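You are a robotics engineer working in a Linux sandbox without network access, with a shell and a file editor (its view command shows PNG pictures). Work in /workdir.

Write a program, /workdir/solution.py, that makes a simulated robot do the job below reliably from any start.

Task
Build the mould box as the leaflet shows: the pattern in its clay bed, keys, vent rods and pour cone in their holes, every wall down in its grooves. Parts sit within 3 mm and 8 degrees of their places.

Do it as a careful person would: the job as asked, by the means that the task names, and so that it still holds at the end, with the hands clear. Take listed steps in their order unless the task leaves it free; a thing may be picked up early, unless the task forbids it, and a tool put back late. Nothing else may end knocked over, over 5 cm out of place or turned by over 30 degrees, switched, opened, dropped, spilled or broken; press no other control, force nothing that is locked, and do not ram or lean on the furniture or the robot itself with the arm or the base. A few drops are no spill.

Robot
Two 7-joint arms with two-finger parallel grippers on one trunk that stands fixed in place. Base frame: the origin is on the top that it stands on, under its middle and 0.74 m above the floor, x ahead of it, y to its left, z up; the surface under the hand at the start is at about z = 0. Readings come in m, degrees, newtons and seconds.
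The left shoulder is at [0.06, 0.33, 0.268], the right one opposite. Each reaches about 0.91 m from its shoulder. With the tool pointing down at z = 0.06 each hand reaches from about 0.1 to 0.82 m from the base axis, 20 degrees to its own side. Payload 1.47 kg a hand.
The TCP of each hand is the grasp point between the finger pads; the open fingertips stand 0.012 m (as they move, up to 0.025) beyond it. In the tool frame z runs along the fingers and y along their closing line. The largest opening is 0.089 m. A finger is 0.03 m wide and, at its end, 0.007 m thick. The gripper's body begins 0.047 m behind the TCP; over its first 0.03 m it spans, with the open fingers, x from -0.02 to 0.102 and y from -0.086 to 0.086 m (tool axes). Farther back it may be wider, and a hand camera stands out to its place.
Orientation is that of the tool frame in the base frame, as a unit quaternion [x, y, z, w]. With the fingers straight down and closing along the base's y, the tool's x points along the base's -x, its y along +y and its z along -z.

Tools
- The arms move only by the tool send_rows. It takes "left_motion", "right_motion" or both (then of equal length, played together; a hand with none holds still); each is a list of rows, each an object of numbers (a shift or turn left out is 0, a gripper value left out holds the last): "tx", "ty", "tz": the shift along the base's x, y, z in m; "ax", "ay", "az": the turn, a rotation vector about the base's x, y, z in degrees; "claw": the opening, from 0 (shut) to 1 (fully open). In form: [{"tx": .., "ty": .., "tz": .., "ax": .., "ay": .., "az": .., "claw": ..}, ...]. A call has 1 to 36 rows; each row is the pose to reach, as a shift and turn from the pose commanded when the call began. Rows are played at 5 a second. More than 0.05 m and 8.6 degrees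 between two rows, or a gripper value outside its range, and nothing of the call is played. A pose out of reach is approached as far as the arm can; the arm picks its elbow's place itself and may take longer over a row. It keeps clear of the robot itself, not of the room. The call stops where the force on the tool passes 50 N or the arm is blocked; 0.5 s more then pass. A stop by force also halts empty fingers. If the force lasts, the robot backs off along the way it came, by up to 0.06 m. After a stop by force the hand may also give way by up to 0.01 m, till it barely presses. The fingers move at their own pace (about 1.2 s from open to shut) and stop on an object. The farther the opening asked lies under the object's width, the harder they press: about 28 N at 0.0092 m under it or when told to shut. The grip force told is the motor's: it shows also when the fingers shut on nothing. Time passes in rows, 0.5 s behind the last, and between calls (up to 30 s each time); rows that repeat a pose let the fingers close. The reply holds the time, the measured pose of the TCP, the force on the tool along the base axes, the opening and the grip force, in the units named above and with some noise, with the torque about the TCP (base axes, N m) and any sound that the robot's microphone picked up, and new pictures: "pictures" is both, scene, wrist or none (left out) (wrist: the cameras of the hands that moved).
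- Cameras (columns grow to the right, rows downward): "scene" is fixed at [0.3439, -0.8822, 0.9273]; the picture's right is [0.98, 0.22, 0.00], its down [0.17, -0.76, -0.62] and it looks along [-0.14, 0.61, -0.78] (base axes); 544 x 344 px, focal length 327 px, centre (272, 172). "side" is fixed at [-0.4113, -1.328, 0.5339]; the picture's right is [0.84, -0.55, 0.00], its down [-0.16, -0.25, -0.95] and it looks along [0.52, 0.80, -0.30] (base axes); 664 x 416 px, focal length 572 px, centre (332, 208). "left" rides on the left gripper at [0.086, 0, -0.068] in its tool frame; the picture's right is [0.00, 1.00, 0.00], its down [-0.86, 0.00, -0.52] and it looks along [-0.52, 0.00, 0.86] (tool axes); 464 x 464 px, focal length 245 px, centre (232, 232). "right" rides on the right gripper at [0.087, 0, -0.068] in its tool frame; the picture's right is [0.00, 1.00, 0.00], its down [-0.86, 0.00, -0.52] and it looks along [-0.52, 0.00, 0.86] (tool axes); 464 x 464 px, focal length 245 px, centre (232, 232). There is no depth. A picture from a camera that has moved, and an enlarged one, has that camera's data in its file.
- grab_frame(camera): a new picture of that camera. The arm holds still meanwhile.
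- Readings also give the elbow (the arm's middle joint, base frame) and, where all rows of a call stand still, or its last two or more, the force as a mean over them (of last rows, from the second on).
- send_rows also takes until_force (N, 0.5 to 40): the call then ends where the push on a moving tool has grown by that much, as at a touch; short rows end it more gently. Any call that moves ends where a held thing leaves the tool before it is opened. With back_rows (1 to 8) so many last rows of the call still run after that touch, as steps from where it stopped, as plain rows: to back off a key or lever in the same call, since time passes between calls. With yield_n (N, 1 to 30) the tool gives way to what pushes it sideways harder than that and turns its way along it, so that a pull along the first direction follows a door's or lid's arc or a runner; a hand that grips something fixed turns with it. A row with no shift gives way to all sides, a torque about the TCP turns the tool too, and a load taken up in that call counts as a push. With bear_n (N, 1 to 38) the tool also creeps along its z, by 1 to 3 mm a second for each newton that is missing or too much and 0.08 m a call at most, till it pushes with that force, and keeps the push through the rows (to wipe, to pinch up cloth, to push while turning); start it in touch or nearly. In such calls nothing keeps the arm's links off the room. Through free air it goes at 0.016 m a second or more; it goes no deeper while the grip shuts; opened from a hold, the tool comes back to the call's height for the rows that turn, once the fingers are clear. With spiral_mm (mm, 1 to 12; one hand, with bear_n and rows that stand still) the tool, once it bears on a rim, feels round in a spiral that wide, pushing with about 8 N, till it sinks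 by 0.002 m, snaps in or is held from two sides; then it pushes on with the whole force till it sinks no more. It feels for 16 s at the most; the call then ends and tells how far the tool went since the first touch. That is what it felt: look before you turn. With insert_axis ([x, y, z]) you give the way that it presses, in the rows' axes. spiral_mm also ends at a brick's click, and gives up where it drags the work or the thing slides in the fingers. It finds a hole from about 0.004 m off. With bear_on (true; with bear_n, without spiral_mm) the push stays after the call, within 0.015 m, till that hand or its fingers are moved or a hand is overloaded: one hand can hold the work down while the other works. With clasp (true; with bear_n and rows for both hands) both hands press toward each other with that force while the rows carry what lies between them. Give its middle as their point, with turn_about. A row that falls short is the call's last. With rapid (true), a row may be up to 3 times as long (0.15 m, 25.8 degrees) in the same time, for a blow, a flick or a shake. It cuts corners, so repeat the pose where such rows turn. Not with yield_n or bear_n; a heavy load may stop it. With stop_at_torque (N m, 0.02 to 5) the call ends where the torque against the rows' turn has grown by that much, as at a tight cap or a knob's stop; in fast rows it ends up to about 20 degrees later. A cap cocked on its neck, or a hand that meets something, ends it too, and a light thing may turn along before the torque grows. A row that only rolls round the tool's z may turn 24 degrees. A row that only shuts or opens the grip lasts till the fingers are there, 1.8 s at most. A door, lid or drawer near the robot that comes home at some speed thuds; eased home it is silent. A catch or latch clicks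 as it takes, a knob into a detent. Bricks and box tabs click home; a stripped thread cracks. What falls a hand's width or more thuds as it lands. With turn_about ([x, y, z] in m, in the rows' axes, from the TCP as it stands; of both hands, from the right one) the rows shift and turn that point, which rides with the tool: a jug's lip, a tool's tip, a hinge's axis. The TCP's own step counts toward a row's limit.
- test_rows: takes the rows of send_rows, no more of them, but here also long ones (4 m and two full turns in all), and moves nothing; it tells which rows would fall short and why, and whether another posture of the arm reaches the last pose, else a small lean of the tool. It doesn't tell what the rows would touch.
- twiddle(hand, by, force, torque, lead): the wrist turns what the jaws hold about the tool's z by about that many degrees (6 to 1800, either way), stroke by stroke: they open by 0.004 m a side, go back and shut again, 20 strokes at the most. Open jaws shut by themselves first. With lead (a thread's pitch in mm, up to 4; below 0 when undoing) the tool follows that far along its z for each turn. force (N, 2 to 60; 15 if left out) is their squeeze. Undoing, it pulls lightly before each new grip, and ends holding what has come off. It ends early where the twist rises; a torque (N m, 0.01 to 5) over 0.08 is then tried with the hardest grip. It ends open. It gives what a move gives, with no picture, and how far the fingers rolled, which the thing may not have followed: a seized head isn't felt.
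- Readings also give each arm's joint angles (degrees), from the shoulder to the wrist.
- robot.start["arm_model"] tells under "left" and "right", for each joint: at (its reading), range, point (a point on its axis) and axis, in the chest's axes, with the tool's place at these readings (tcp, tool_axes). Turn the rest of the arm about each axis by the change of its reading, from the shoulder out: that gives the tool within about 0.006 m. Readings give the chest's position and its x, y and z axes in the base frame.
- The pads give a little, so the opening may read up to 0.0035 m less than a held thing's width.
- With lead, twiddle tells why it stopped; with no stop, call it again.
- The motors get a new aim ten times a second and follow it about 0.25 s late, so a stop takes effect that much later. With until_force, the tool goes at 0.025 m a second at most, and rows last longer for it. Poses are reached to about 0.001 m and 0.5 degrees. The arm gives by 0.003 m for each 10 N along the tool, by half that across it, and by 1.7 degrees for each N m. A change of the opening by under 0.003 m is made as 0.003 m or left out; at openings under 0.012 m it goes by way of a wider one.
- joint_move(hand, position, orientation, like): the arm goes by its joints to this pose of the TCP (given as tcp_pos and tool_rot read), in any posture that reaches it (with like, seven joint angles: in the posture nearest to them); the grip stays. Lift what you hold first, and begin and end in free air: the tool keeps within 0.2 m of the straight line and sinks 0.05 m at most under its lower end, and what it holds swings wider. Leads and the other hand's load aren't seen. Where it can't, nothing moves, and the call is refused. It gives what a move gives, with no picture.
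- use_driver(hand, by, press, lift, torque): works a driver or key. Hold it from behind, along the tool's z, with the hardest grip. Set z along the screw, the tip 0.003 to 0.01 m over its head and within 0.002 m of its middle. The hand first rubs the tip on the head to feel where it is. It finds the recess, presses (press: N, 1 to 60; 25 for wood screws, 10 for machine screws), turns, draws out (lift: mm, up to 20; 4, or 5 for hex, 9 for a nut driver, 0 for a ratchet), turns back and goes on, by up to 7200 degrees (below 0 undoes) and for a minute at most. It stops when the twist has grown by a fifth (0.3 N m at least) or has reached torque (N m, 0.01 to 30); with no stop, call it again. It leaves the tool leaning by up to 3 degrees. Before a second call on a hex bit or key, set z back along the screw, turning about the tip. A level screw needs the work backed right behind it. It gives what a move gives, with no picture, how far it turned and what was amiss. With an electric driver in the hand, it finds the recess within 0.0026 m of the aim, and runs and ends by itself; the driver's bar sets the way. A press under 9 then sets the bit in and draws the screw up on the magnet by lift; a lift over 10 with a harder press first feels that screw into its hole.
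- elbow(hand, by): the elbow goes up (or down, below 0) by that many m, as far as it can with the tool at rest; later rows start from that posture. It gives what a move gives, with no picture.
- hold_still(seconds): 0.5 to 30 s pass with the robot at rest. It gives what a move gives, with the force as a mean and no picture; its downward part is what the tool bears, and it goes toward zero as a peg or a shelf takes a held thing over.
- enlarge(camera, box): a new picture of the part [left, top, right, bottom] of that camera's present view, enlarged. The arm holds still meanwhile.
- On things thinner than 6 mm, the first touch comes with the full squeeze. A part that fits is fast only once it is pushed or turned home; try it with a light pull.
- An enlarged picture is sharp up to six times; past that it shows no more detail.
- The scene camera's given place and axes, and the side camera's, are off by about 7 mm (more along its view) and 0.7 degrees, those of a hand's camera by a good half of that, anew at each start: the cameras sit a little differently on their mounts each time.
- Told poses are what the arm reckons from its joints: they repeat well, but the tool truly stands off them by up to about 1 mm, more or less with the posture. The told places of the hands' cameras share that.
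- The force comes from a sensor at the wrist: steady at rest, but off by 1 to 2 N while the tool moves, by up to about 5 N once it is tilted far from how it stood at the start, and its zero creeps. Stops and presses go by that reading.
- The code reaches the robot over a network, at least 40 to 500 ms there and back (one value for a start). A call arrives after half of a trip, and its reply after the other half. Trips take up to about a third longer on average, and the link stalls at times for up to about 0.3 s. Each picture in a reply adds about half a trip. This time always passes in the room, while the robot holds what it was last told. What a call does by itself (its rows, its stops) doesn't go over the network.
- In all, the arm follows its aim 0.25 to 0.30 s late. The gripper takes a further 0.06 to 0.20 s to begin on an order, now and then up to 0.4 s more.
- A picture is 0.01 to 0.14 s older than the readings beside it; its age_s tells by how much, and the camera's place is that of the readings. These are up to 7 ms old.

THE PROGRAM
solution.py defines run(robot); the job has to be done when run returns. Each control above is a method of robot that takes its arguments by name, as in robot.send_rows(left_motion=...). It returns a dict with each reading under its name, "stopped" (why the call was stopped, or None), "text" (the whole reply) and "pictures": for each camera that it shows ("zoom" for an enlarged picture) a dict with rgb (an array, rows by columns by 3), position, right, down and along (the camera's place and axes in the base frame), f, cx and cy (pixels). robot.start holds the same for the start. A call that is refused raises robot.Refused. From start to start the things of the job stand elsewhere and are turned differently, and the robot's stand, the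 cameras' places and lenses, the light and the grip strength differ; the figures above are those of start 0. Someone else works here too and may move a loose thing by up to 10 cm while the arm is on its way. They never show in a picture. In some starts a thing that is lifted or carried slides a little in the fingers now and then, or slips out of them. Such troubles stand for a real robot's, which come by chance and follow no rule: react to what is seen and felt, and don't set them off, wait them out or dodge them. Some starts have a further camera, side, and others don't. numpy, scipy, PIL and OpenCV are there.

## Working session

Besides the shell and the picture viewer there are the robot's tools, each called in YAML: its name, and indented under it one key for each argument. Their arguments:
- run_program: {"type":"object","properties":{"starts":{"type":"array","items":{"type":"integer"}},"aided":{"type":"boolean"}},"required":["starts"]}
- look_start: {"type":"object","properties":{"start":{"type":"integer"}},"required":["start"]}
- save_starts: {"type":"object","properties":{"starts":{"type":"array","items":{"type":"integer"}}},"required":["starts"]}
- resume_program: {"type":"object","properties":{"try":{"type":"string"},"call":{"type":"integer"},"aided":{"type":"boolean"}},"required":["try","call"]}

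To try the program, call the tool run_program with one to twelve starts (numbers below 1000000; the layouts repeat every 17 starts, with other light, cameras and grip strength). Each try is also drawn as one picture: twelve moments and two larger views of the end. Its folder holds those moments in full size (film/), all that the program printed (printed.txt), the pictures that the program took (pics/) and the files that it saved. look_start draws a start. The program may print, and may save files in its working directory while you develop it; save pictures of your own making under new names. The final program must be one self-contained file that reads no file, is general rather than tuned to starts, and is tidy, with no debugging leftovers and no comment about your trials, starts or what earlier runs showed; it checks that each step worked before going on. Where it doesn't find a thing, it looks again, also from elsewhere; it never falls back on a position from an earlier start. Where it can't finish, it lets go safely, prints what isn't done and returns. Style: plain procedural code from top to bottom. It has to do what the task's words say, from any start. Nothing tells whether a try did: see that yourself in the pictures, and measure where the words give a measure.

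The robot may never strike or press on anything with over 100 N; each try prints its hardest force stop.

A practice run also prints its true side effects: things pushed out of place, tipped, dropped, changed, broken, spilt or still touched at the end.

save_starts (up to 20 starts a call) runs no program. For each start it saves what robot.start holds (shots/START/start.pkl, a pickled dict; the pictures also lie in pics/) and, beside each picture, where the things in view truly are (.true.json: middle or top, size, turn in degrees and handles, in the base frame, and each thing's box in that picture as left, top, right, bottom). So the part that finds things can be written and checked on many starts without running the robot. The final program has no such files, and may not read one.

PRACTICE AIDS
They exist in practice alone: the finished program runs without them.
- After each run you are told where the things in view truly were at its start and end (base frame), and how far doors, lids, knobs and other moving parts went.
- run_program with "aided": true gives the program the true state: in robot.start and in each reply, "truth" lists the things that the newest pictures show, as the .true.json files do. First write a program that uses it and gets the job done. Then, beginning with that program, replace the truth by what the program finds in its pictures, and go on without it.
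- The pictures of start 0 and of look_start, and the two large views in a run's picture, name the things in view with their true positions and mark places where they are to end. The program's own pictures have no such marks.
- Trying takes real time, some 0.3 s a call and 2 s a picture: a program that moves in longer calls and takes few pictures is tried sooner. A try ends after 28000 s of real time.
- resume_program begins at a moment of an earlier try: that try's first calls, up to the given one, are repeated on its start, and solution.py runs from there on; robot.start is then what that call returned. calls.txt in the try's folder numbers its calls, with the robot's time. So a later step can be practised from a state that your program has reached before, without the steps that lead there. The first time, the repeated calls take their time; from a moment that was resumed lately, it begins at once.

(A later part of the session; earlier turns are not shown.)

run_program:
  starts: [0,2,3,4,5,6]
  aided: true

```text
start 0: the program ran to its end; ended at 490 s after 356 calls; force stops 0; side effects: none; picture: runs/011_start0/film.png
truly, at the start (base frame, m): moulding board middle [0.277, -0.216, 0.026], turned -41.0 degrees; small bottle pattern middle [0.39, -0.444, 0.028], turned -174.0 degrees; mould key middle [0.451, -0.451, 0.015], turned -174.0 degrees; mould key middle [0.395, -0.602, 0.015], turned -19.0 degrees; mould key middle [0.02, -0.433, 0.015], turned -48.0 degrees; mould key middle [0.167, -0.527, 0.015], turned 87.0 degrees; vent rod middle [0.296, -0.41, 0.036], turned -90.0 degrees; vent rod middle [0.296, -0.455, 0.036], turned -90.0 degrees; pour cone middle [0.131, -0.439, 0.029], turned 47.0 degrees; corner post middle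 [0.37, 0.265, 0.044], turned 113.0 degrees; corner post middle [0.397, 0.171, 0.044], turned -152.0 degrees; corner post middle [0.461, 0.138, 0.044], turned 91.0 degrees; corner post middle [0.387, 0.077, 0.044], turned 9.0 degrees; short box wall middle [0.113, 0.085, 0.042], turned -113.0 degrees; short box wall middle [0.148, 0.07, 0.042], turned -113.0 degrees; long box wall middle [0.183, 0.055, 0.042], turned -113.0 degrees
truly, at the end (base frame, m): moulding board middle [0.277, -0.216, 0.026], turned -41.0 degrees; small bottle pattern middle [0.276, -0.215, 0.051], turned -130.0 degrees; mould key middle [0.33, -0.214, 0.055], turned -110.0 degrees; mould key middle [0.273, -0.16, 0.055], turned 76.0 degrees; mould key middle [0.221, -0.221, 0.055], turned 106.0 degrees; mould key middle [0.283, -0.27, 0.055], turned -164.0 degrees; vent rod middle [0.208, -0.182, 0.068], turned 5.0 degrees; vent rod middle [0.231, -0.154, 0.068], turned -41.0 degrees; pour cone middle [0.332, -0.264, 0.069], turned 123.0 degrees; corner post middle [0.16, -0.198, 0.054], turned -41.0 degrees; corner post middle [0.241, -0.104, 0.054], turned -130.0 degrees; corner post middle [0.393, -0.234, 0.054], turned 139.0 degrees; corner post middle [0.312, -0.329, 0.054], turned 49.0 degrees; short box wall middle [0.201, -0.151, 0.06], turned -130.0 degrees; short box wall middle [0.353, -0.281, 0.06], turned -130.0 degrees; long box wall middle [0.194, 0.081, 0.042], turned -113.0 degrees
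[300 t415] held [-0.2, -0.0, 0.0] [-0.0, 0.4, 0.1] q 0.77 true-est [-0.0, -1.0, 0.1] tilt 0
     settle [-0.2 -0.2  0.2] [-0.35  0.16  0.06]
     settle [0.8 0.  0.1] [0.27 0.19 0.06]
     settle [-0.6  0.6 -0.1] [ 0.36 -0.27 -0.45]
     settle [-0.1 -0.3  0.8] [-0.19  0.1   0.06]
[305 t423] put True short 0.2 [0.1, 0.2, 0.2] [-0.1, -0.1, 0.1] [0.8, 0.0, 1.0]
[308 t426] after true-est [0.4, -0.4, 0.0] tilt 0
[310 t426] plan short wall right cost 2.4 [0.44, 77.26, 0.08, -9.59, 0.0] -> [0.32, 12.68, 0.1, 36.96, 0.0]
[312 t430] check [1.9, -0.4, 0.0] [0.0, 0.0, -0.4] q 0.98 0.89 true-est [-0.1, -0.1, 0.0] tilt 0
[315 t435] gripped 0.006 27.2 [0.3, 0.5, -0.1] [0.1, -0.1, -0.1]
[318 t440] board [-0.4, -0.7, 0.0] [0.0, 0.0, -0.0] q 0.79
[319 t440] held [-0.2, -0.0, 0.1] [-0.0, 0.3, 0.2] q 0.87 true-est [0.0, -0.6, 0.3] tilt 1
     settle [-0.5  0.2 -1.1] [ 0.03  0.11 -0.23]
     settle [0.2 0.2 0.5] [0.03 0.11 0.28]
     settle [-0.1  0.3  0.6] [ 0.18  0.05 -0.34]
     settle [ 0.1 -0.7 -0.1] [0.18 0.05 0.28]
[324 t448] put True short -0.1 [0.5, 0.4, -0.1] [0.2, 0.1, 0.3] [0.6, -0.1, 0.6]
[327 t451] after true-est [0.4, -0.2, 0.0] tilt 0
[329 t451] plan long wall right cost 0.3 [0.41, 72.38, 0.08, -4.85, 0.0] -> [0.3, 32.13, 0.1, -72.51, -0.0]
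[331 t455] check [0.8, -0.6, 0.0] [0.0, 0.0, -0.2] q 0.98 0.94 true-est [-0.5, -0.5, 0.0] tilt 0
[334 t460] gripped 0.006 27.3 [-0.0, -0.4, -0.1] [-0.2, -0.3, -0.2]
   !! 336 send_rows stopped in row 6 (right hand): the held thing left the tool; the commanded pose is now the measured one []
the right arm did not get where it should (stopped in row 6 (right hand): the held thing left the tool; the commanded pose is now the measured one)
[336 t463] trouble {}
[338 t463] plan long wall right cost 0.2 [0.4, 67.01, 0.08, 0.5, 0.0] -> [0.3, 32.13, 0.1, -72.51, -0.0]
[340 t465] check [0.7, -0.3, 0.0] [0.0, 0.0, -0.2] q 0.99 0.97 true-est [-24.2, 40.1, 0.0] tilt 0
[343 t469] gripped 0.006 27.4 [0.7, -0.3, 0.4] [0.0, 0.2, -0.3]
[346 t475] board [0.1, 0.4, 0.0] [0.0, 0.0, 0.2] q 0.79
[347 t475] held [-0.7, 0.3, 0.3] [0.0, -0.9, -0.2] q 0.80 true-est [-122.8, 251.0, -112.0] tilt 0
     settle [ 0.6 -0.2  0.7] [-0.14 -0.23 -0.02]
     settle [-0.3  0.7 -0.4] [-0.24  0.17 -0.02]
     settle [ 0.2 -0.4  0.4] [ 0.31  0.34 -0.12]
     settle [ 0.1  0.4 -0.4] [-0.18 -0.34  0.45]
[352 t483] put True short 3.8 [0.3, 0.7, 3.8] [-0.1, -0.4, -0.3] [0.1, -0.4, 0.9]
[355 t486] after true-est [-122.6, 249.3, -18.0] tilt 0
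calls 356 t 490.3 cpu 28

start 2: the program ran to its end; ended at 482 s after 304 calls; force stops 0; side effects: mb post0 is still touched; picture: runs/011_start2/film.png
truly, at the start (base frame, m): moulding board middle [0.228, -0.142, 0.026], turned -3.0 degrees; small bottle pattern middle [0.341, -0.459, 0.028], turned -166.0 degrees; mould key middle [0.297, -0.587, 0.015], turned -93.0 degrees; mould key middle [0.257, -0.31, 0.015], turned 176.0 degrees; mould key middle [0.43, -0.187, 0.015], turned -180.0 degrees; mould key middle [0.346, -0.319, 0.015], turned 71.0 degrees; vent rod middle [0.212, -0.387, 0.036], turned -78.0 degrees; vent rod middle [0.222, -0.431, 0.036], turned -78.0 degrees; pour cone middle [0.038, -0.436, 0.029], turned -87.0 degrees; corner post middle [0.087, 0.056, 0.044], turned -134.0 degrees; corner post middle [0.397, -0.134, 0.044], turned -98.0 degrees; corner post middle [0.407, 0.016, 0.044], turned -50.0 degrees; corner post middle [0.421, 0.244, 0.044], turned 5.0 degrees; short box wall middle [0.203, 0.142, 0.042], turned -111.0 degrees; short box wall middle [0.239, 0.128, 0.042], turned -111.0 degrees; long box wall middle [0.274, 0.115, 0.042], turned -111.0 degrees
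truly, at the end (base frame, m): moulding board middle [0.228, -0.142, 0.026], turned -3.0 degrees; small bottle pattern middle [0.227, -0.142, 0.051], turned -93.0 degrees; mould key middle [0.186, -0.18, 0.055], turned 39.0 degrees; mould key middle [0.266, -0.181, 0.055], turned -98.0 degrees; mould key middle [0.19, -0.1, 0.055], turned -35.0 degrees; mould key middle [0.27, -0.109, 0.055], turned 157.0 degrees; vent rod middle [0.154, -0.12, 0.068], turned 53.0 degrees; vent rod middle [0.152, -0.156, 0.068], turned 69.0 degrees; pour cone middle [0.302, -0.146, 0.069], turned -1.0 degrees; corner post middle [0.194, -0.633, 0.33], turned -160.0 degrees; corner post middle [0.132, -0.074, 0.054], turned -94.0 degrees; corner post middle [0.331, -0.086, 0.054], turned 176.0 degrees; corner post middle [0.324, -0.209, 0.054], turned 86.0 degrees; short box wall middle [0.204, 0.145, 0.042], turned -111.0 degrees; short box wall middle [0.239, 0.13, 0.042], turned -111.0 degrees; long box wall middle [0.274, 0.115, 0.042], turned -111.0 degrees
ue-est [-0.5, -0.3, -0.4] tilt 0
[252 t394] plan post right cost 3.2 [0.39, 85.38, 0.09, -42.7, -20.0] -> [0.29, 25.41, 0.1, 60.9, -20.0]
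[254 t398] check [-1.7, -1.1, 0.0] [0.0, 0.0, 2.8] q 0.84 0.80 true-est [0.7, 0.1, 0.0] tilt 0
   notches [0.03 0.05 2.5  2.96]
[256 t398] plan post right cost 3.8 [0.39, 85.64, 0.09, -40.21, -20.0] -> [0.29, 23.76, 0.1, -117.45, -20.0]
[258 t400] check [-0.3, -0.1, 0.0] [0.0, 0.0, -0.0] q 0.81 0.78 true-est [1.0, 0.1, 0.0] tilt 0
   notches [1.83 2.96 0.05 0.05]
[261 t406] gripped 0.0258 27.9 [0.3, 0.1, -0.6] [0.2, 0.2, 0.1]
[264 t413] board [0.5, -0.1, 0.0] [0.0, 0.0, -0.0] q 0.32
the board is not where it was
[264 t413] trouble {}
[267 t418] plan post left cost 0.9 [0.37, -13.49, 0.09, -77.39, 0.0] -> [0.6, -63.96, 0.1, 60.27, 0.0]
[269 t422] check [-1.6, 0.6, -0.0] [0.0, 0.0, 5.0] q 0.89 0.87 true-est [1.0, 0.2, 0.0] tilt 0
   notches [1.65 0.99 0.04 0.02]
[272 t428] gripped 0.0258 27.6 [-0.3, 0.2, 0.1] [-0.2, -0.0, -0.1]
[275 t435] board [-0.1, 0.1, 0.0] [0.0, 0.0, -0.0] q 0.70
[276 t435] held [-0.3, -0.1, 0.1] [0.0, -0.1, -0.0] q 0.66 true-est [-0.1, 0.4, -0.2] tilt 0
     settle [0.7 0.3 0.4] [0.23 0.11 0.07]
     settle [-0.5 -0.1 -0.8] [-0.11  0.01  0.07]
     settle [-0.3 -0.1  0.1] [-0.23  0.01  0.07]
     settle [0.9 0.4 0.1] [0.35 0.22 0.07]
[281 t442] put True short -0.2 [0.9, -1.0, -0.2] [0.2, -0.0, -0.5] [0.7, 0.6, 0.9]
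[284 t444] after true-est [0.6, 0.4, -0.4] tilt 0
[288 t455] plan short wall right cost 1.0 [0.49, 73.05, 0.08, -4.46, -0.0] -> [0.21, 70.87, 0.1, 15.4, -0.0]
[291 t465] check [0.0, 0.0, 0.0] [0.0, 0.0, 0.0] q 0.00 0.02 true-est [1.4, 6.8, 6.0] tilt 8
the short wall is not where it was
[291 t465] trouble {}
[293 t465] plan short wall right cost 0.5 [0.49, 68.66, 0.08, -0.12, 0.0] -> [0.21, 70.87, 0.1, 15.4, -0.0]
[295 t467] check [0.0, 0.0, 0.0] [0.0, 0.0, 0.0] q 0.00 0.01 true-est [1.2, 6.2, 6.0] tilt 8
the short wall is not where it was
[295 t467] trouble {}
[297 t467] plan long wall right cost 0.2 [0.5, 59.96, 0.08, 8.5, 0.0] -> [0.3, 55.62, 0.1, -59.35, -0.0]
[299 t470] check [0.1, 2.0, 0.0] [0.0, 0.0, 0.0] q 0.20 0.37 true-est [-35.0, 12.5, 0.0] tilt 0
the long wall is not where it was
[299 t470] trouble {}
[301 t470] plan long wall right cost 0.2 [0.49, 64.23, 0.08, 4.3, 0.0] -> [0.3, 55.62, 0.1, -59.35, -0.0]
[303 t474] check [0.1, 1.2, -0.0] [0.0, 0.0, 0.6] q 0.17 0.31 true-est [-0.3, 0.2, 0.0] tilt 0
the long wall is not where it was
[303 t474] trouble {}
calls 304 t 481.9 cpu 30

start 3: the program ran to its end; ended at 427 s after 336 calls; force stops 0; side effects: none; picture: runs/011_start3/film.png
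truly, at the start (base frame, m): moulding board middle [0.337, -0.175, 0.026], turned -88.0 degrees; small bottle pattern middle [0.433, -0.383, 0.028], turned -171.0 degrees; mould key middle [0.203, -0.293, 0.015], turned 95.0 degrees; mould key middle [0.484, -0.154, 0.015], turned -25.0 degrees; mould key middle [0.133, -0.4, 0.015], turned -53.0 degrees; mould key middle [0.431, -0.523, 0.015], turned -83.0 degrees; vent rod middle [0.346, -0.36, 0.036], turned -90.0 degrees; vent rod middle [0.346, -0.405, 0.036], turned -90.0 degrees; pour cone middle [0.512, -0.361, 0.029], turned 115.0 degrees; corner post middle [0.513, -0.104, 0.044], turned -58.0 degrees; corner post middle [0.127, -0.122, 0.044], turned 88.0 degrees; corner post middle [0.462, 0.227, 0.044], turned 175.0 degrees; corner post middle [0.52, -0.026, 0.044], turned 102.0 degrees; short box wall middle [0.205, 0.114, 0.042], turned -115.0 degrees; short box wall middle [0.24, 0.098, 0.042], turned -115.0 degrees; long box wall middle [0.274, 0.082, 0.042], turned -115.0 degrees
truly, at the end (base frame, m): moulding board middle [0.337, -0.175, 0.026], turned -88.0 degrees; small bottle pattern middle [0.337, -0.174, 0.051], turned -178.0 degrees; mould key middle [0.219, -0.235, 0.015], turned -126.0 degrees; mould key middle [0.375, -0.214, 0.055], turned -114.0 degrees; mould key middle [0.133, -0.4, 0.015], turned -53.0 degrees; mould key middle [0.302, -0.217, 0.055], turned -50.0 degrees; vent rod middle [0.316, -0.101, 0.068], turned -58.0 degrees; vent rod middle [0.353, -0.099, 0.068], turned -104.0 degrees; pour cone middle [0.511, -0.36, 0.029], turned 121.0 degrees; corner post middle [0.272, -0.077, 0.054], turned -89.0 degrees; corner post middle [0.278, -0.277, 0.054], turned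 2.0 degrees; corner post middle [0.395, -0.073, 0.054], turned -178.0 degrees; corner post middle [0.402, -0.273, 0.054], turned 92.0 degrees; short box wall middle [0.341, -0.275, 0.06], turned -178.0 degrees; short box wall middle [0.334, -0.075, 0.06], turned -178.0 degrees; long box wall middle [0.398, -0.173, 0.06], turned -88.0 degrees
 0.34  0.33]
     settle [-0.2 -0.   0.3] [-0.23 -0.23 -0.12]
     settle [-0.2 -0.   0.2] [ 0.45  0.24 -0.12]
[275 t353] put True short 5.7 [0.3, 0.6, 5.7] [-0.2, -0.2, -0.1] [0.0, 0.5, 0.7]
[278 t356] after true-est [0.9, 0.5, 0.0] tilt 0
[280 t356] plan short wall right cost 0.3 [0.46, 67.28, 0.08, -2.0, 0.0] -> [0.37, 42.95, 0.1, -41.0, 0.0]
[282 t360] check [-0.1, -0.6, 0.0] [0.0, 0.0, -0.0] q 0.97 0.94 true-est [0.9, 0.6, 0.0] tilt 0
[285 t364] gripped 0.006 26.6 [0.8, 0.6, -0.2] [-0.2, 0.0, -0.2]
[288 t368] board [0.0, 0.3, 0.0] [0.0, 0.0, 0.0] q 0.71
[289 t368] held [0.2, -0.9, 0.1] [-0.2, 0.8, -0.1] q 0.79 true-est [0.5, -0.2, -0.1] tilt 0
     settle [ 0.1 -0.7  0.3] [ 0.12 -0.15 -0.02]
     settle [0. 1. 0.] [-0.01  0.42 -0.02]
     settle [ 0.7 -0.4 -0.4] [-0.23 -0.04 -0.02]
     settle [-0.3 -0.4  0.7] [ 0.35 -0.14 -0.02]
[294 t376] put True short 0.1 [-0.1, 0.2, 0.1] [0.1, -0.1, -0.0] [0.0, 0.2, 1.1]
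[297 t378] after true-est [0.7, 0.3, 0.0] tilt 0
[299 t378] plan long wall right cost 0.2 [0.47, 57.85, 0.08, 6.9, -0.0] -> [0.26, 35.4, 0.1, 56.56, 0.0]
[301 t382] check [-0.9, -0.1, 0.0] [0.0, 0.0, 0.6] q 1.00 0.95 true-est [-34.0, 16.1, 0.0] tilt 0
[304 t386] gripped 0.006 26.7 [-0.2, 0.2, -0.2] [-0.3, -0.2, -0.1]
[307 t390] board [0.0, -0.1, 0.0] [0.0, 0.0, 0.1] q 0.86
[308 t390] held [0.4, -1.0, -0.3] [-0.2, 0.3, -0.1] q 0.84 true-est [-1.8, 259.6, -112.5] tilt 0
     settle [-0.4  0.2 -0.3] [-0.19  0.16  0.03]
     settle [-0.5 -0.1  0.4] [0.3  0.16 0.03]
     settle [ 0.2 -0.  -0.1] [-0.1  -0.25 -0.29]
     settle [ 0.7  0.1 -0.1] [-0.02 -0.17  0.19]
[313 t398] put True short -0.2 [0.4, 0.2, -0.2] [0.1, 0.1, -0.1] [-0.2, 0.4, 0.3]
[316 t400] after true-est [-1.8, 259.6, -18.0] tilt 0
[318 t400] plan long wall right cost 0.2 [0.46, 62.58, 0.08, 2.84, 0.0] -> [0.37, 24.86, 0.1, 67.22, -0.0]
[320 t403] check [-1.2, 0.1, 0.0] [0.0, 0.0, -0.1] q 1.00 0.95 true-est [0.3, -0.4, 0.0] tilt 0
[323 t408] gripped 0.006 26.1 [0.2, -0.2, 0.3] [-0.2, 0.1, 0.2]
[326 t413] board [-0.2, -0.4, 0.0] [0.0, 0.0, -0.1] q 0.73
[327 t413] held [-0.2, -0.9, -0.2] [-0.2, 0.4, -0.1] q 0.85 true-est [0.6, 0.7, 0.3] tilt 1
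     settle [0.4 1.  0.5] [-0.03  0.   -0.05]
     settle [ 0.1 -0.4 -0.2] [-0.03  0.   -0.05]
     settle [-0.7 -0.2 -0. ] [-0.03  0.   -0.05]
     settle [ 1.2  0.7 -0.3] [-0.03  0.   -0.05]
[332 t420] put True short -0.2 [-0.2, -0.1, -0.2] [-0.0, 0.0, -0.0] [0.0, 0.4, 0.7]
[335 t423] after true-est [-0.5, 0.5, 0.0] tilt 0
calls 336 t 427.1 cpu 31

start 4: the program ran to its end; ended at 502 s after 374 calls; force stops 0; side effects: none; picture: runs/011_start4/film.png
truly, at the start (base frame, m): moulding board middle [0.343, -0.118, 0.026], turned -105.0 degrees; small bottle pattern middle [0.479, -0.357, 0.028], turned 163.0 degrees; mould key middle [0.415, -0.462, 0.015], turned 35.0 degrees; mould key middle [0.5, -0.136, 0.015], turned 154.0 degrees; mould key middle [0.383, -0.421, 0.015], turned -37.0 degrees; mould key middle [0.184, -0.224, 0.015], turned 149.0 degrees; vent rod middle [0.346, -0.31, 0.036], turned -90.0 degrees; vent rod middle [0.346, -0.355, 0.036], turned -90.0 degrees; pour cone middle [0.27, -0.523, 0.029], turned -159.0 degrees; corner post middle [0.609, 0.275, 0.044], turned 16.0 degrees; corner post middle [0.424, 0.311, 0.044], turned -91.0 degrees; corner post middle [0.317, 0.094, 0.044], turned -174.0 degrees; corner post middle [0.488, 0.292, 0.044], turned -176.0 degrees; short box wall middle [0.276, 0.228, 0.042], turned -92.0 degrees; short box wall middle [0.314, 0.227, 0.042], turned -92.0 degrees; long box wall middle [0.352, 0.225, 0.042], turned -92.0 degrees
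truly, at the end (base frame, m): moulding board middle [0.343, -0.118, 0.026], turned -105.0 degrees; small bottle pattern middle [0.343, -0.117, 0.051], turned 165.0 degrees; mould key middle [0.298, -0.148, 0.055], turned 36.0 degrees; mould key middle [0.368, -0.166, 0.055], turned 109.0 degrees; mould key middle [0.392, -0.089, 0.055], turned -51.0 degrees; mould key middle [0.314, -0.069, 0.055], turned 75.0 degrees; vent rod middle [0.344, -0.041, 0.068], turned -94.0 degrees; vent rod middle [0.379, -0.051, 0.068], turned -135.0 degrees; pour cone middle [0.27, -0.524, 0.029], turned -167.0 degrees; corner post middle [0.257, -0.199, 0.054], turned -15.0 degrees; corner post middle [0.377, -0.231, 0.054], turned 75.0 degrees; corner post middle [0.309, -0.006, 0.054], turned -105.0 degrees; corner post middle [0.429, -0.038, 0.054], turned 165.0 degrees; short box wall middle [0.37, -0.022, 0.06], turned -15.0 degrees; short box wall middle [0.317, -0.215, 0.06], turned -15.0 degrees; long box wall middle [0.403, -0.134, 0.06], turned -106.0 degrees
0.5 [0.24, -25.51, 0.08, -66.31, -0.0] -> [0.47, -48.78, 0.1, 33.8, 0.0]
[314 t422] check [-2.6, 1.4, 0.0] [0.0, 0.0, 0.0] q 0.98 0.96 true-est [1.0, -0.0, 0.0] tilt 0
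[317 t427] gripped 0.006 27.1 [0.1, 0.6, 0.4] [-0.0, -0.5, -0.1]
[320 t432] board [-0.1, -0.4, 0.0] [0.0, 0.0, -0.1] q 0.75
[321 t432] held [-0.2, 1.3, 0.2] [0.2, 0.5, 0.4] q 0.85 true-est [0.8, 0.4, -0.1] tilt 0
     settle [-0.5  0.5 -0.5] [ 0.17 -0.11 -0.25]
     settle [ 0.6 -0.6  0.2] [-0.29 -0.05  0.22]
     settle [-0.5  0.7  0.3] [ 0.17 -0.11 -0.25]
     settle [-0.6 -0.5  0.1] [-0.29 -0.05  0.22]
[326 t441] put True short -0.3 [1.5, -0.5, -0.3] [-0.2, 0.0, 0.1] [-0.5, 0.3, 0.3]
[329 t443] after true-est [2.0, -0.9, 0.0] tilt 0
[331 t443] plan long wall left cost 0.4 [0.35, -18.0, 0.08, -73.94, 0.0] -> [0.49, -62.81, 0.1, -42.23, 0.0]
[333 t447] check [-2.8, 1.8, 0.0] [0.0, 0.0, -0.1] q 0.86 0.97 true-est [-36.6, 0.6, 0.0] tilt 0
[335 t447] plan long wall left cost 0.4 [0.34, -17.87, 0.08, -74.22, 0.0] -> [0.49, -62.81, 0.1, -42.23, 0.0]
[337 t448] check [-0.4, -0.0, 0.0] [0.0, 0.0, 0.0] q 1.00 0.98 true-est [-36.2, 0.7, 0.0] tilt 0
[340 t453] gripped 0.006 26.5 [0.5, -0.1, -0.6] [-0.0, -0.3, 0.1]
[343 t458] board [-0.3, 0.5, 0.0] [0.0, 0.0, -0.1] q 0.86
[344 t458] held [-0.7, 1.4, 0.0] [0.3, 0.2, 0.2] q 0.82 true-est [68.4, 329.2, -112.1] tilt 0
     settle [-0.   0.3  0.4] [ 0.15 -0.06 -0.05]
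     settle [-0.   0.7 -0.4] [ 0.15 -0.06 -0.05]
     settle [-0.1 -0.5  0.3] [ 0.15 -0.06 -0.05]
     settle [ 1.  -0.4 -0. ] [-0.27  0.48 -0.05]
[349 t467] put True short -0.3 [-0.2, -0.2, -0.3] [-0.2, -0.2, 0.0] [-0.4, 0.5, 1.1]
[352 t469] after true-est [68.0, 328.0, -18.0] tilt 0
[354 t469] plan long wall left cost 0.4 [0.31, -19.89, 0.08, -72.06, -0.0] -> [0.58, -53.65, 0.1, -51.5, -0.0]
[356 t473] check [-3.8, 1.5, 0.0] [0.0, 0.0, -0.1] q 0.88 0.96 true-est [1.4, 0.2, 0.0] tilt 0
[358 t473] plan long wall left cost 0.4 [0.31, -19.86, 0.08, -72.21, 0.0] -> [0.58, -53.65, 0.1, -51.5, -0.0]
[360 t474] check [-0.4, -0.1, 0.0] [0.0, 0.0, 0.0] q 1.00 0.93 true-est [1.8, 0.4, 0.0] tilt 0
[363 t479] gripped 0.006 27.1 [-0.0, -0.7, 0.3] [0.1, 0.2, 0.4]
[366 t484] board [0.8, 0.3, 0.0] [0.0, 0.0, -0.2] q 0.75
[367 t484] held [-0.0, 1.4, 0.0] [0.3, 0.2, 0.2] q 0.86 true-est [0.3, 0.3, -0.1] tilt 0
     settle [-0.2  0.  -0.3] [ 0.07 -0.14  0.11]
[369 t490] put True short 0.0 [0.8, 0.3, 0.0] [0.1, 0.0, -0.1] [-0.5, 0.6, 0.2]
[372 t493] after true-est [0.6, 0.3, 0.0] tilt 0
calls 374 t 502.4 cpu 31

start 5: the program ran to its end; ended at 457 s after 337 calls; force stops 0; side effects: none; picture: runs/011_start5/film.png
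truly, at the start (base frame, m): moulding board middle [0.334, 0.12, 0.026], turned 75.0 degrees; small bottle pattern middle [0.314, -0.17, 0.028], turned -156.0 degrees; mould key middle [0.488, -0.009, 0.015], turned -4.0 degrees; mould key middle [0.118, 0.032, 0.015], turned -136.0 degrees; mould key middle [0.385, -0.07, 0.015], turned -122.0 degrees; mould key middle [0.463, -0.071, 0.015], turned 50.0 degrees; vent rod middle [0.212, -0.123, 0.036], turned -126.0 degrees; vent rod middle [0.185, -0.159, 0.036], turned -126.0 degrees; pour cone middle [0.186, -0.314, 0.029], turned 88.0 degrees; corner post middle [0.589, 0.357, 0.044], turned -37.0 degrees; corner post middle [0.4, 0.395, 0.044], turned 21.0 degrees; corner post middle [0.471, 0.446, 0.044], turned 170.0 degrees; corner post middle [0.413, 0.328, 0.044], turned -95.0 degrees; short box wall middle [0.229, 0.381, 0.042], turned -73.0 degrees; short box wall middle [0.265, 0.392, 0.042], turned -73.0 degrees; long box wall middle [0.302, 0.403, 0.042], turned -73.0 degrees
truly, at the end (base frame, m): moulding board middle [0.334, 0.12, 0.026], turned 75.0 degrees; small bottle pattern middle [0.333, 0.119, 0.051], turned -15.0 degrees; mould key middle [0.379, 0.148, 0.055], turned -78.0 degrees; mould key middle [0.309, 0.167, 0.055], turned 106.0 degrees; mould key middle [0.362, 0.07, 0.055], turned 178.0 degrees; mould key middle [0.284, 0.091, 0.055], turned 4.0 degrees; vent rod middle [0.331, 0.042, 0.068], turned -179.0 degrees; vent rod middle [0.297, 0.052, 0.068], turned -56.0 degrees; pour cone middle [0.353, 0.191, 0.069], turned 58.0 degrees; corner post middle [0.589, 0.357, 0.044], turned -37.0 degrees; corner post middle [0.248, 0.039, 0.054], turned -15.0 degrees; corner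 post middle [0.419, 0.2, 0.054], turned 165.0 degrees; corner post middle [0.3, 0.232, 0.054], turned -105.0 degrees; short box wall middle [0.36, 0.215, 0.06], turned -15.0 degrees; short box wall middle [0.308, 0.023, 0.06], turned -15.0 degrees; long box wall middle [0.394, 0.104, 0.06], turned -104.0 degrees
 -0.6, 5.0] [0.3, -0.1, 0.0] [-0.2, 1.0, 0.7]
[278 t379] after true-est [-0.0, -0.2, 0.0] tilt 0
[280 t379] plan short wall left cost 3.9 [0.18, 7.92, 0.08, -80.81, 0.0] -> [0.35, -20.32, 0.1, 5.57, 0.0]
[282 t383] check [-2.2, 1.7, 0.0] [0.0, 0.0, -0.1] q 0.99 0.86 true-est [1.0, -0.3, 0.0] tilt 0
[285 t388] gripped 0.006 27.0 [0.4, 0.3, 0.3] [0.1, 0.1, -0.4]
[288 t393] board [0.5, -0.8, 0.0] [0.0, 0.0, 0.0] q 0.80
[289 t393] held [0.4, 0.6, -0.0] [0.1, -0.1, -0.3] q 0.57 true-est [-0.6, 0.0, 0.2] tilt 0
     settle [-0.6  1.2 -0.5] [-0.36 -0.05  0.24]
     settle [ 0.2 -0.9 -0.1] [ 0.33 -0.02 -0.21]
     settle [0.4 0.7 0.9] [-0.21  0.28 -0.21]
     settle [-0.1 -0.5 -0.6] [-0.08 -0.54  0.36]
[294 t401] put True short -0.0 [-0.7, 0.2, -0.0] [-0.1, 0.2, -0.2] [-0.4, 0.5, 0.8]
[297 t403] after true-est [-0.4, 0.2, 0.0] tilt 0
[299 t403] plan long wall left cost 0.5 [0.29, 16.78, 0.08, -89.7, -0.0] -> [0.29, -42.36, 0.1, -62.36, -0.0]
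[301 t407] check [-1.0, 0.6, 0.0] [0.0, 0.0, 0.2] q 0.98 0.97 true-est [-35.2, -11.5, 0.0] tilt 0
[304 t412] gripped 0.006 27.3 [-0.5, 0.0, 0.9] [-0.3, -0.0, 0.0]
[307 t416] board [-0.3, 1.2, 0.0] [0.0, 0.0, -0.1] q 0.84
[308 t416] held [-0.3, 0.7, -0.1] [0.1, 0.4, -0.2] q 0.60 true-est [26.6, 267.8, -111.6] tilt 0
     settle [-0.3  0.5  0. ] [0.14 0.06 0.25]
     settle [ 0.1  0.5 -0.4] [-0.18 -0.47 -0.33]
     settle [ 0.1 -0.4  0.8] [0.07 0.15 0.15]
     settle [ 0.1  0.7 -0.9] [0.07 0.15 0.15]
[313 t424] put True short -0.3 [0.4, -1.4, -0.3] [0.1, 0.1, -0.3] [-0.4, 0.8, 0.4]
[316 t427] after true-est [27.2, 266.9, -18.0] tilt 0
   test left 34 [0.25, 16.87, 0.08, 89.72, 0.0] (row 25: joint 2, 7 at its end (1 is at the shoulder); short by 0.003 m and 37.0 degrees; 
[319 t427] plan long wall left cost 0.5 [0.25, 16.87, 0.08, -90.28, -0.0] -> [0.4, -34.05, 0.1, -70.73, -0.0]
[321 t430] check [-1.1, -0.1, 0.0] [0.0, 0.0, 0.6] q 0.99 0.95 true-est [0.4, -0.2, 0.0] tilt 0
[324 t435] gripped 0.006 27.4 [0.1, -0.0, -0.4] [-0.2, -0.0, -0.1]
[327 t440] board [0.2, -0.7, 0.0] [0.0, 0.0, 0.3] q 0.80
[328 t440] held [-0.6, 0.6, -0.1] [0.1, 0.3, -0.2] q 0.64 true-est [0.1, -0.2, 0.6] tilt 0
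     settle [ 0.  -0.7 -0.4] [-0.02 -0.33  0.3 ]
     settle [-0.3 -0.4  0.2] [-0.17  0.43 -0.27]
     settle [0.3 0.9 0.1] [ 0.07 -0.26  0.23]
     settle [-0.3  0.  -0.9] [ 0.09 -0.1  -0.27]
[333 t449] put True short -0.0 [1.1, -0.7, -0.0] [-0.1, 0.0, 0.2] [-0.3, 0.5, 0.5]
[336 t452] after true-est [0.0, -0.1, 0.0] tilt 0
calls 337 t 457.2 cpu 30

start 6: the program ran to its end; ended at 436 s after 318 calls; force stops 0; side effects: none; picture: runs/011_start6/film.png
truly, at the start (base frame, m): moulding board middle [0.333, -0.039, 0.026], turned -101.0 degrees; small bottle pattern middle [0.401, -0.304, 0.028], turned 160.0 degrees; mould key middle [0.55, -0.336, 0.015], turned 139.0 degrees; mould key middle [0.466, -0.471, 0.015], turned -49.0 degrees; mould key middle [0.319, -0.495, 0.015], turned -131.0 degrees; mould key middle [0.116, -0.416, 0.015], turned -68.0 degrees; vent rod middle [0.299, -0.244, 0.036], turned -99.0 degrees; vent rod middle [0.292, -0.289, 0.036], turned -99.0 degrees; pour cone middle [0.521, -0.08, 0.029], turned -157.0 degrees; corner post middle [0.413, 0.291, 0.044], turned -5.0 degrees; corner post middle [0.644, 0.277, 0.044], turned -49.0 degrees; corner post middle [0.418, 0.222, 0.044], turned -53.0 degrees; corner post middle [0.441, 0.168, 0.044], turned 62.0 degrees; short box wall middle [0.154, 0.22, 0.042], turned -72.0 degrees; short box wall middle [0.191, 0.231, 0.042], turned -72.0 degrees; long box wall middle [0.227, 0.243, 0.042], turned -72.0 degrees
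truly, at the end (base frame, m): moulding board middle [0.333, -0.039, 0.026], turned -101.0 degrees; small bottle pattern middle [0.333, -0.038, 0.051], turned -11.0 degrees; mould key middle [0.361, -0.085, 0.055], turned 128.0 degrees; mould key middle [0.29, -0.071, 0.055], turned -45.0 degrees; mould key middle [0.379, -0.007, 0.055], turned -112.0 degrees; mould key middle [0.301, 0.008, 0.055], turned -19.0 degrees; vent rod middle [0.329, 0.038, 0.068], turned -145.0 degrees; vent rod middle [0.292, -0.289, 0.036], turned -99.0 degrees; pour cone middle [0.319, -0.111, 0.069], turned -156.0 degrees; corner post middle [0.253, -0.126, 0.054], turned -11.0 degrees; corner post middle [0.413, 0.048, 0.054], turned 169.0 degrees; corner post middle [0.29, 0.072, 0.054], turned -101.0 degrees; corner post middle [0.199, -0.091, 0.026], turned 43.0 degrees; short box wall middle [0.155, 0.22, 0.042], turned -72.0 degrees; short box wall middle [0.352, 0.06, 0.06], turned -11.0 degrees; long box wall middle [0.394, -0.051, 0.06], turned -101.0 degrees
.25]
     settle [-0.3  0.2 -0.6] [-0.03 -0.34  0.25]
     settle [ 0.2 -0.3  0.2] [-0.09  0.24 -0.44]
[257 t357] put True short -0.1 [0.0, -0.2, -0.1] [0.0, 0.1, 0.0] [0.2, 0.3, 0.5]
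[260 t360] after true-est [0.5, -0.9, -0.4] tilt 0
[262 t360] plan short wall left cost 2.0 [0.19, -41.75, 0.08, -30.53, -0.0] -> [0.42, -41.0, 0.1, 29.96, -0.0]
[264 t364] check [-1.2, 1.5, 0.0] [0.0, 0.0, 0.0] q 1.00 0.94 true-est [0.4, -0.5, 0.0] tilt 0
[267 t368] gripped 0.0059 27.3 [-0.5, 0.2, 0.1] [-0.2, 0.1, -0.0]
[270 t373] board [-0.2, 1.0, 0.0] [0.0, 0.0, -0.0] q 0.76
[271 t373] held [0.0, -0.2, 0.1] [-0.0, 0.4, 0.1] q 0.84 true-est [0.2, 0.1, -0.1] tilt 0
     settle [ 0.5  0.6 -0.1] [0.01 0.21 0.27]
     settle [-0.6 -0.4 -0.1] [ 0.02  0.32 -0.31]
     settle [-0.6 -0.3 -0.4] [ 0.08 -0.26  0.14]
     settle [ 0.5 -0.2  0.5] [ 0.08 -0.26  0.14]
[276 t381] put True short -0.3 [0.4, 0.1, -0.3] [-0.2, 0.0, -0.3] [0.7, -0.2, 0.3]
[279 t383] after true-est [0.6, -0.3, 0.0] tilt 0
[281 t383] plan long wall left cost 0.4 [0.22, -20.55, 0.08, -51.83, -0.0] -> [0.41, -59.3, 0.1, -41.75, 0.0]
[283 t387] check [0.5, 1.1, 0.0] [0.0, 0.0, 0.2] q 0.99 0.93 true-est [-35.6, -12.3, 0.0] tilt 0
[286 t392] gripped 0.0059 28.4 [0.3, -0.3, -0.3] [-0.4, -0.1, 0.3]
[289 t396] board [0.1, -0.9, 0.0] [0.0, 0.0, 0.2] q 0.82
[290 t396] held [-0.0, -0.0, 0.1] [-0.0, 0.8, 0.1] q 0.85 true-est [-44.8, 269.3, -112.5] tilt 0
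     settle [ 0.1  0.6 -0.4] [0.07 0.06 0.1 ]
     settle [-0.8 -0.3  0.5] [0.07 0.06 0.1 ]
     settle [ 0.2 -0.4 -0.3] [0.07 0.06 0.1 ]
     settle [ 0.3 -0.2  0.3] [0.07 0.06 0.1 ]
[295 t404] put True short 6.4 [0.6, -0.4, 6.4] [0.1, 0.1, 0.1] [0.0, -0.6, 0.2]
[298 t407] after true-est [-44.5, 270.2, -18.0] tilt 0
[300 t407] plan long wall left cost 1.1 [0.21, -32.81, 0.08, -39.56, -0.0] -> [0.52, -51.03, 0.1, -49.78, 0.0]
[302 t410] check [0.6, 1.2, -0.0] [0.0, 0.0, 0.3] q 1.00 0.94 true-est [0.3, -0.8, 0.0] tilt 0
[305 t415] gripped 0.0059 27.2 [-0.4, 0.4, -0.1] [-0.2, -0.0, 0.2]
[308 t419] board [0.6, 0.6, 0.0] [0.0, 0.0, -0.2] q 0.72
[309 t419] held [0.3, -0.1, -0.1] [-0.0, 0.2, 0.1] q 0.79 true-est [-0.0, -0.4, -0.5] tilt 0
     settle [-0.7 -0.1  0. ] [ 0.2   0.14 -0.32]
     settle [ 0.4 -0.1  0.2] [-0.3   0.03  0.09]
     settle [-0.5 -0.5 -0.4] [ 0.32 -0.36  0.25]
     settle [0.3 0.7 0.7] [ 0.2   0.14 -0.32]
[314 t427] put True short 0.1 [0.4, 0.1, 0.1] [-0.1, 0.2, 0.1] [0.2, -0.4, -0.4]
[317 t430] after true-est [0.2, -1.0, 0.0] tilt 0
calls 318 t 436.3 cpu 29
```

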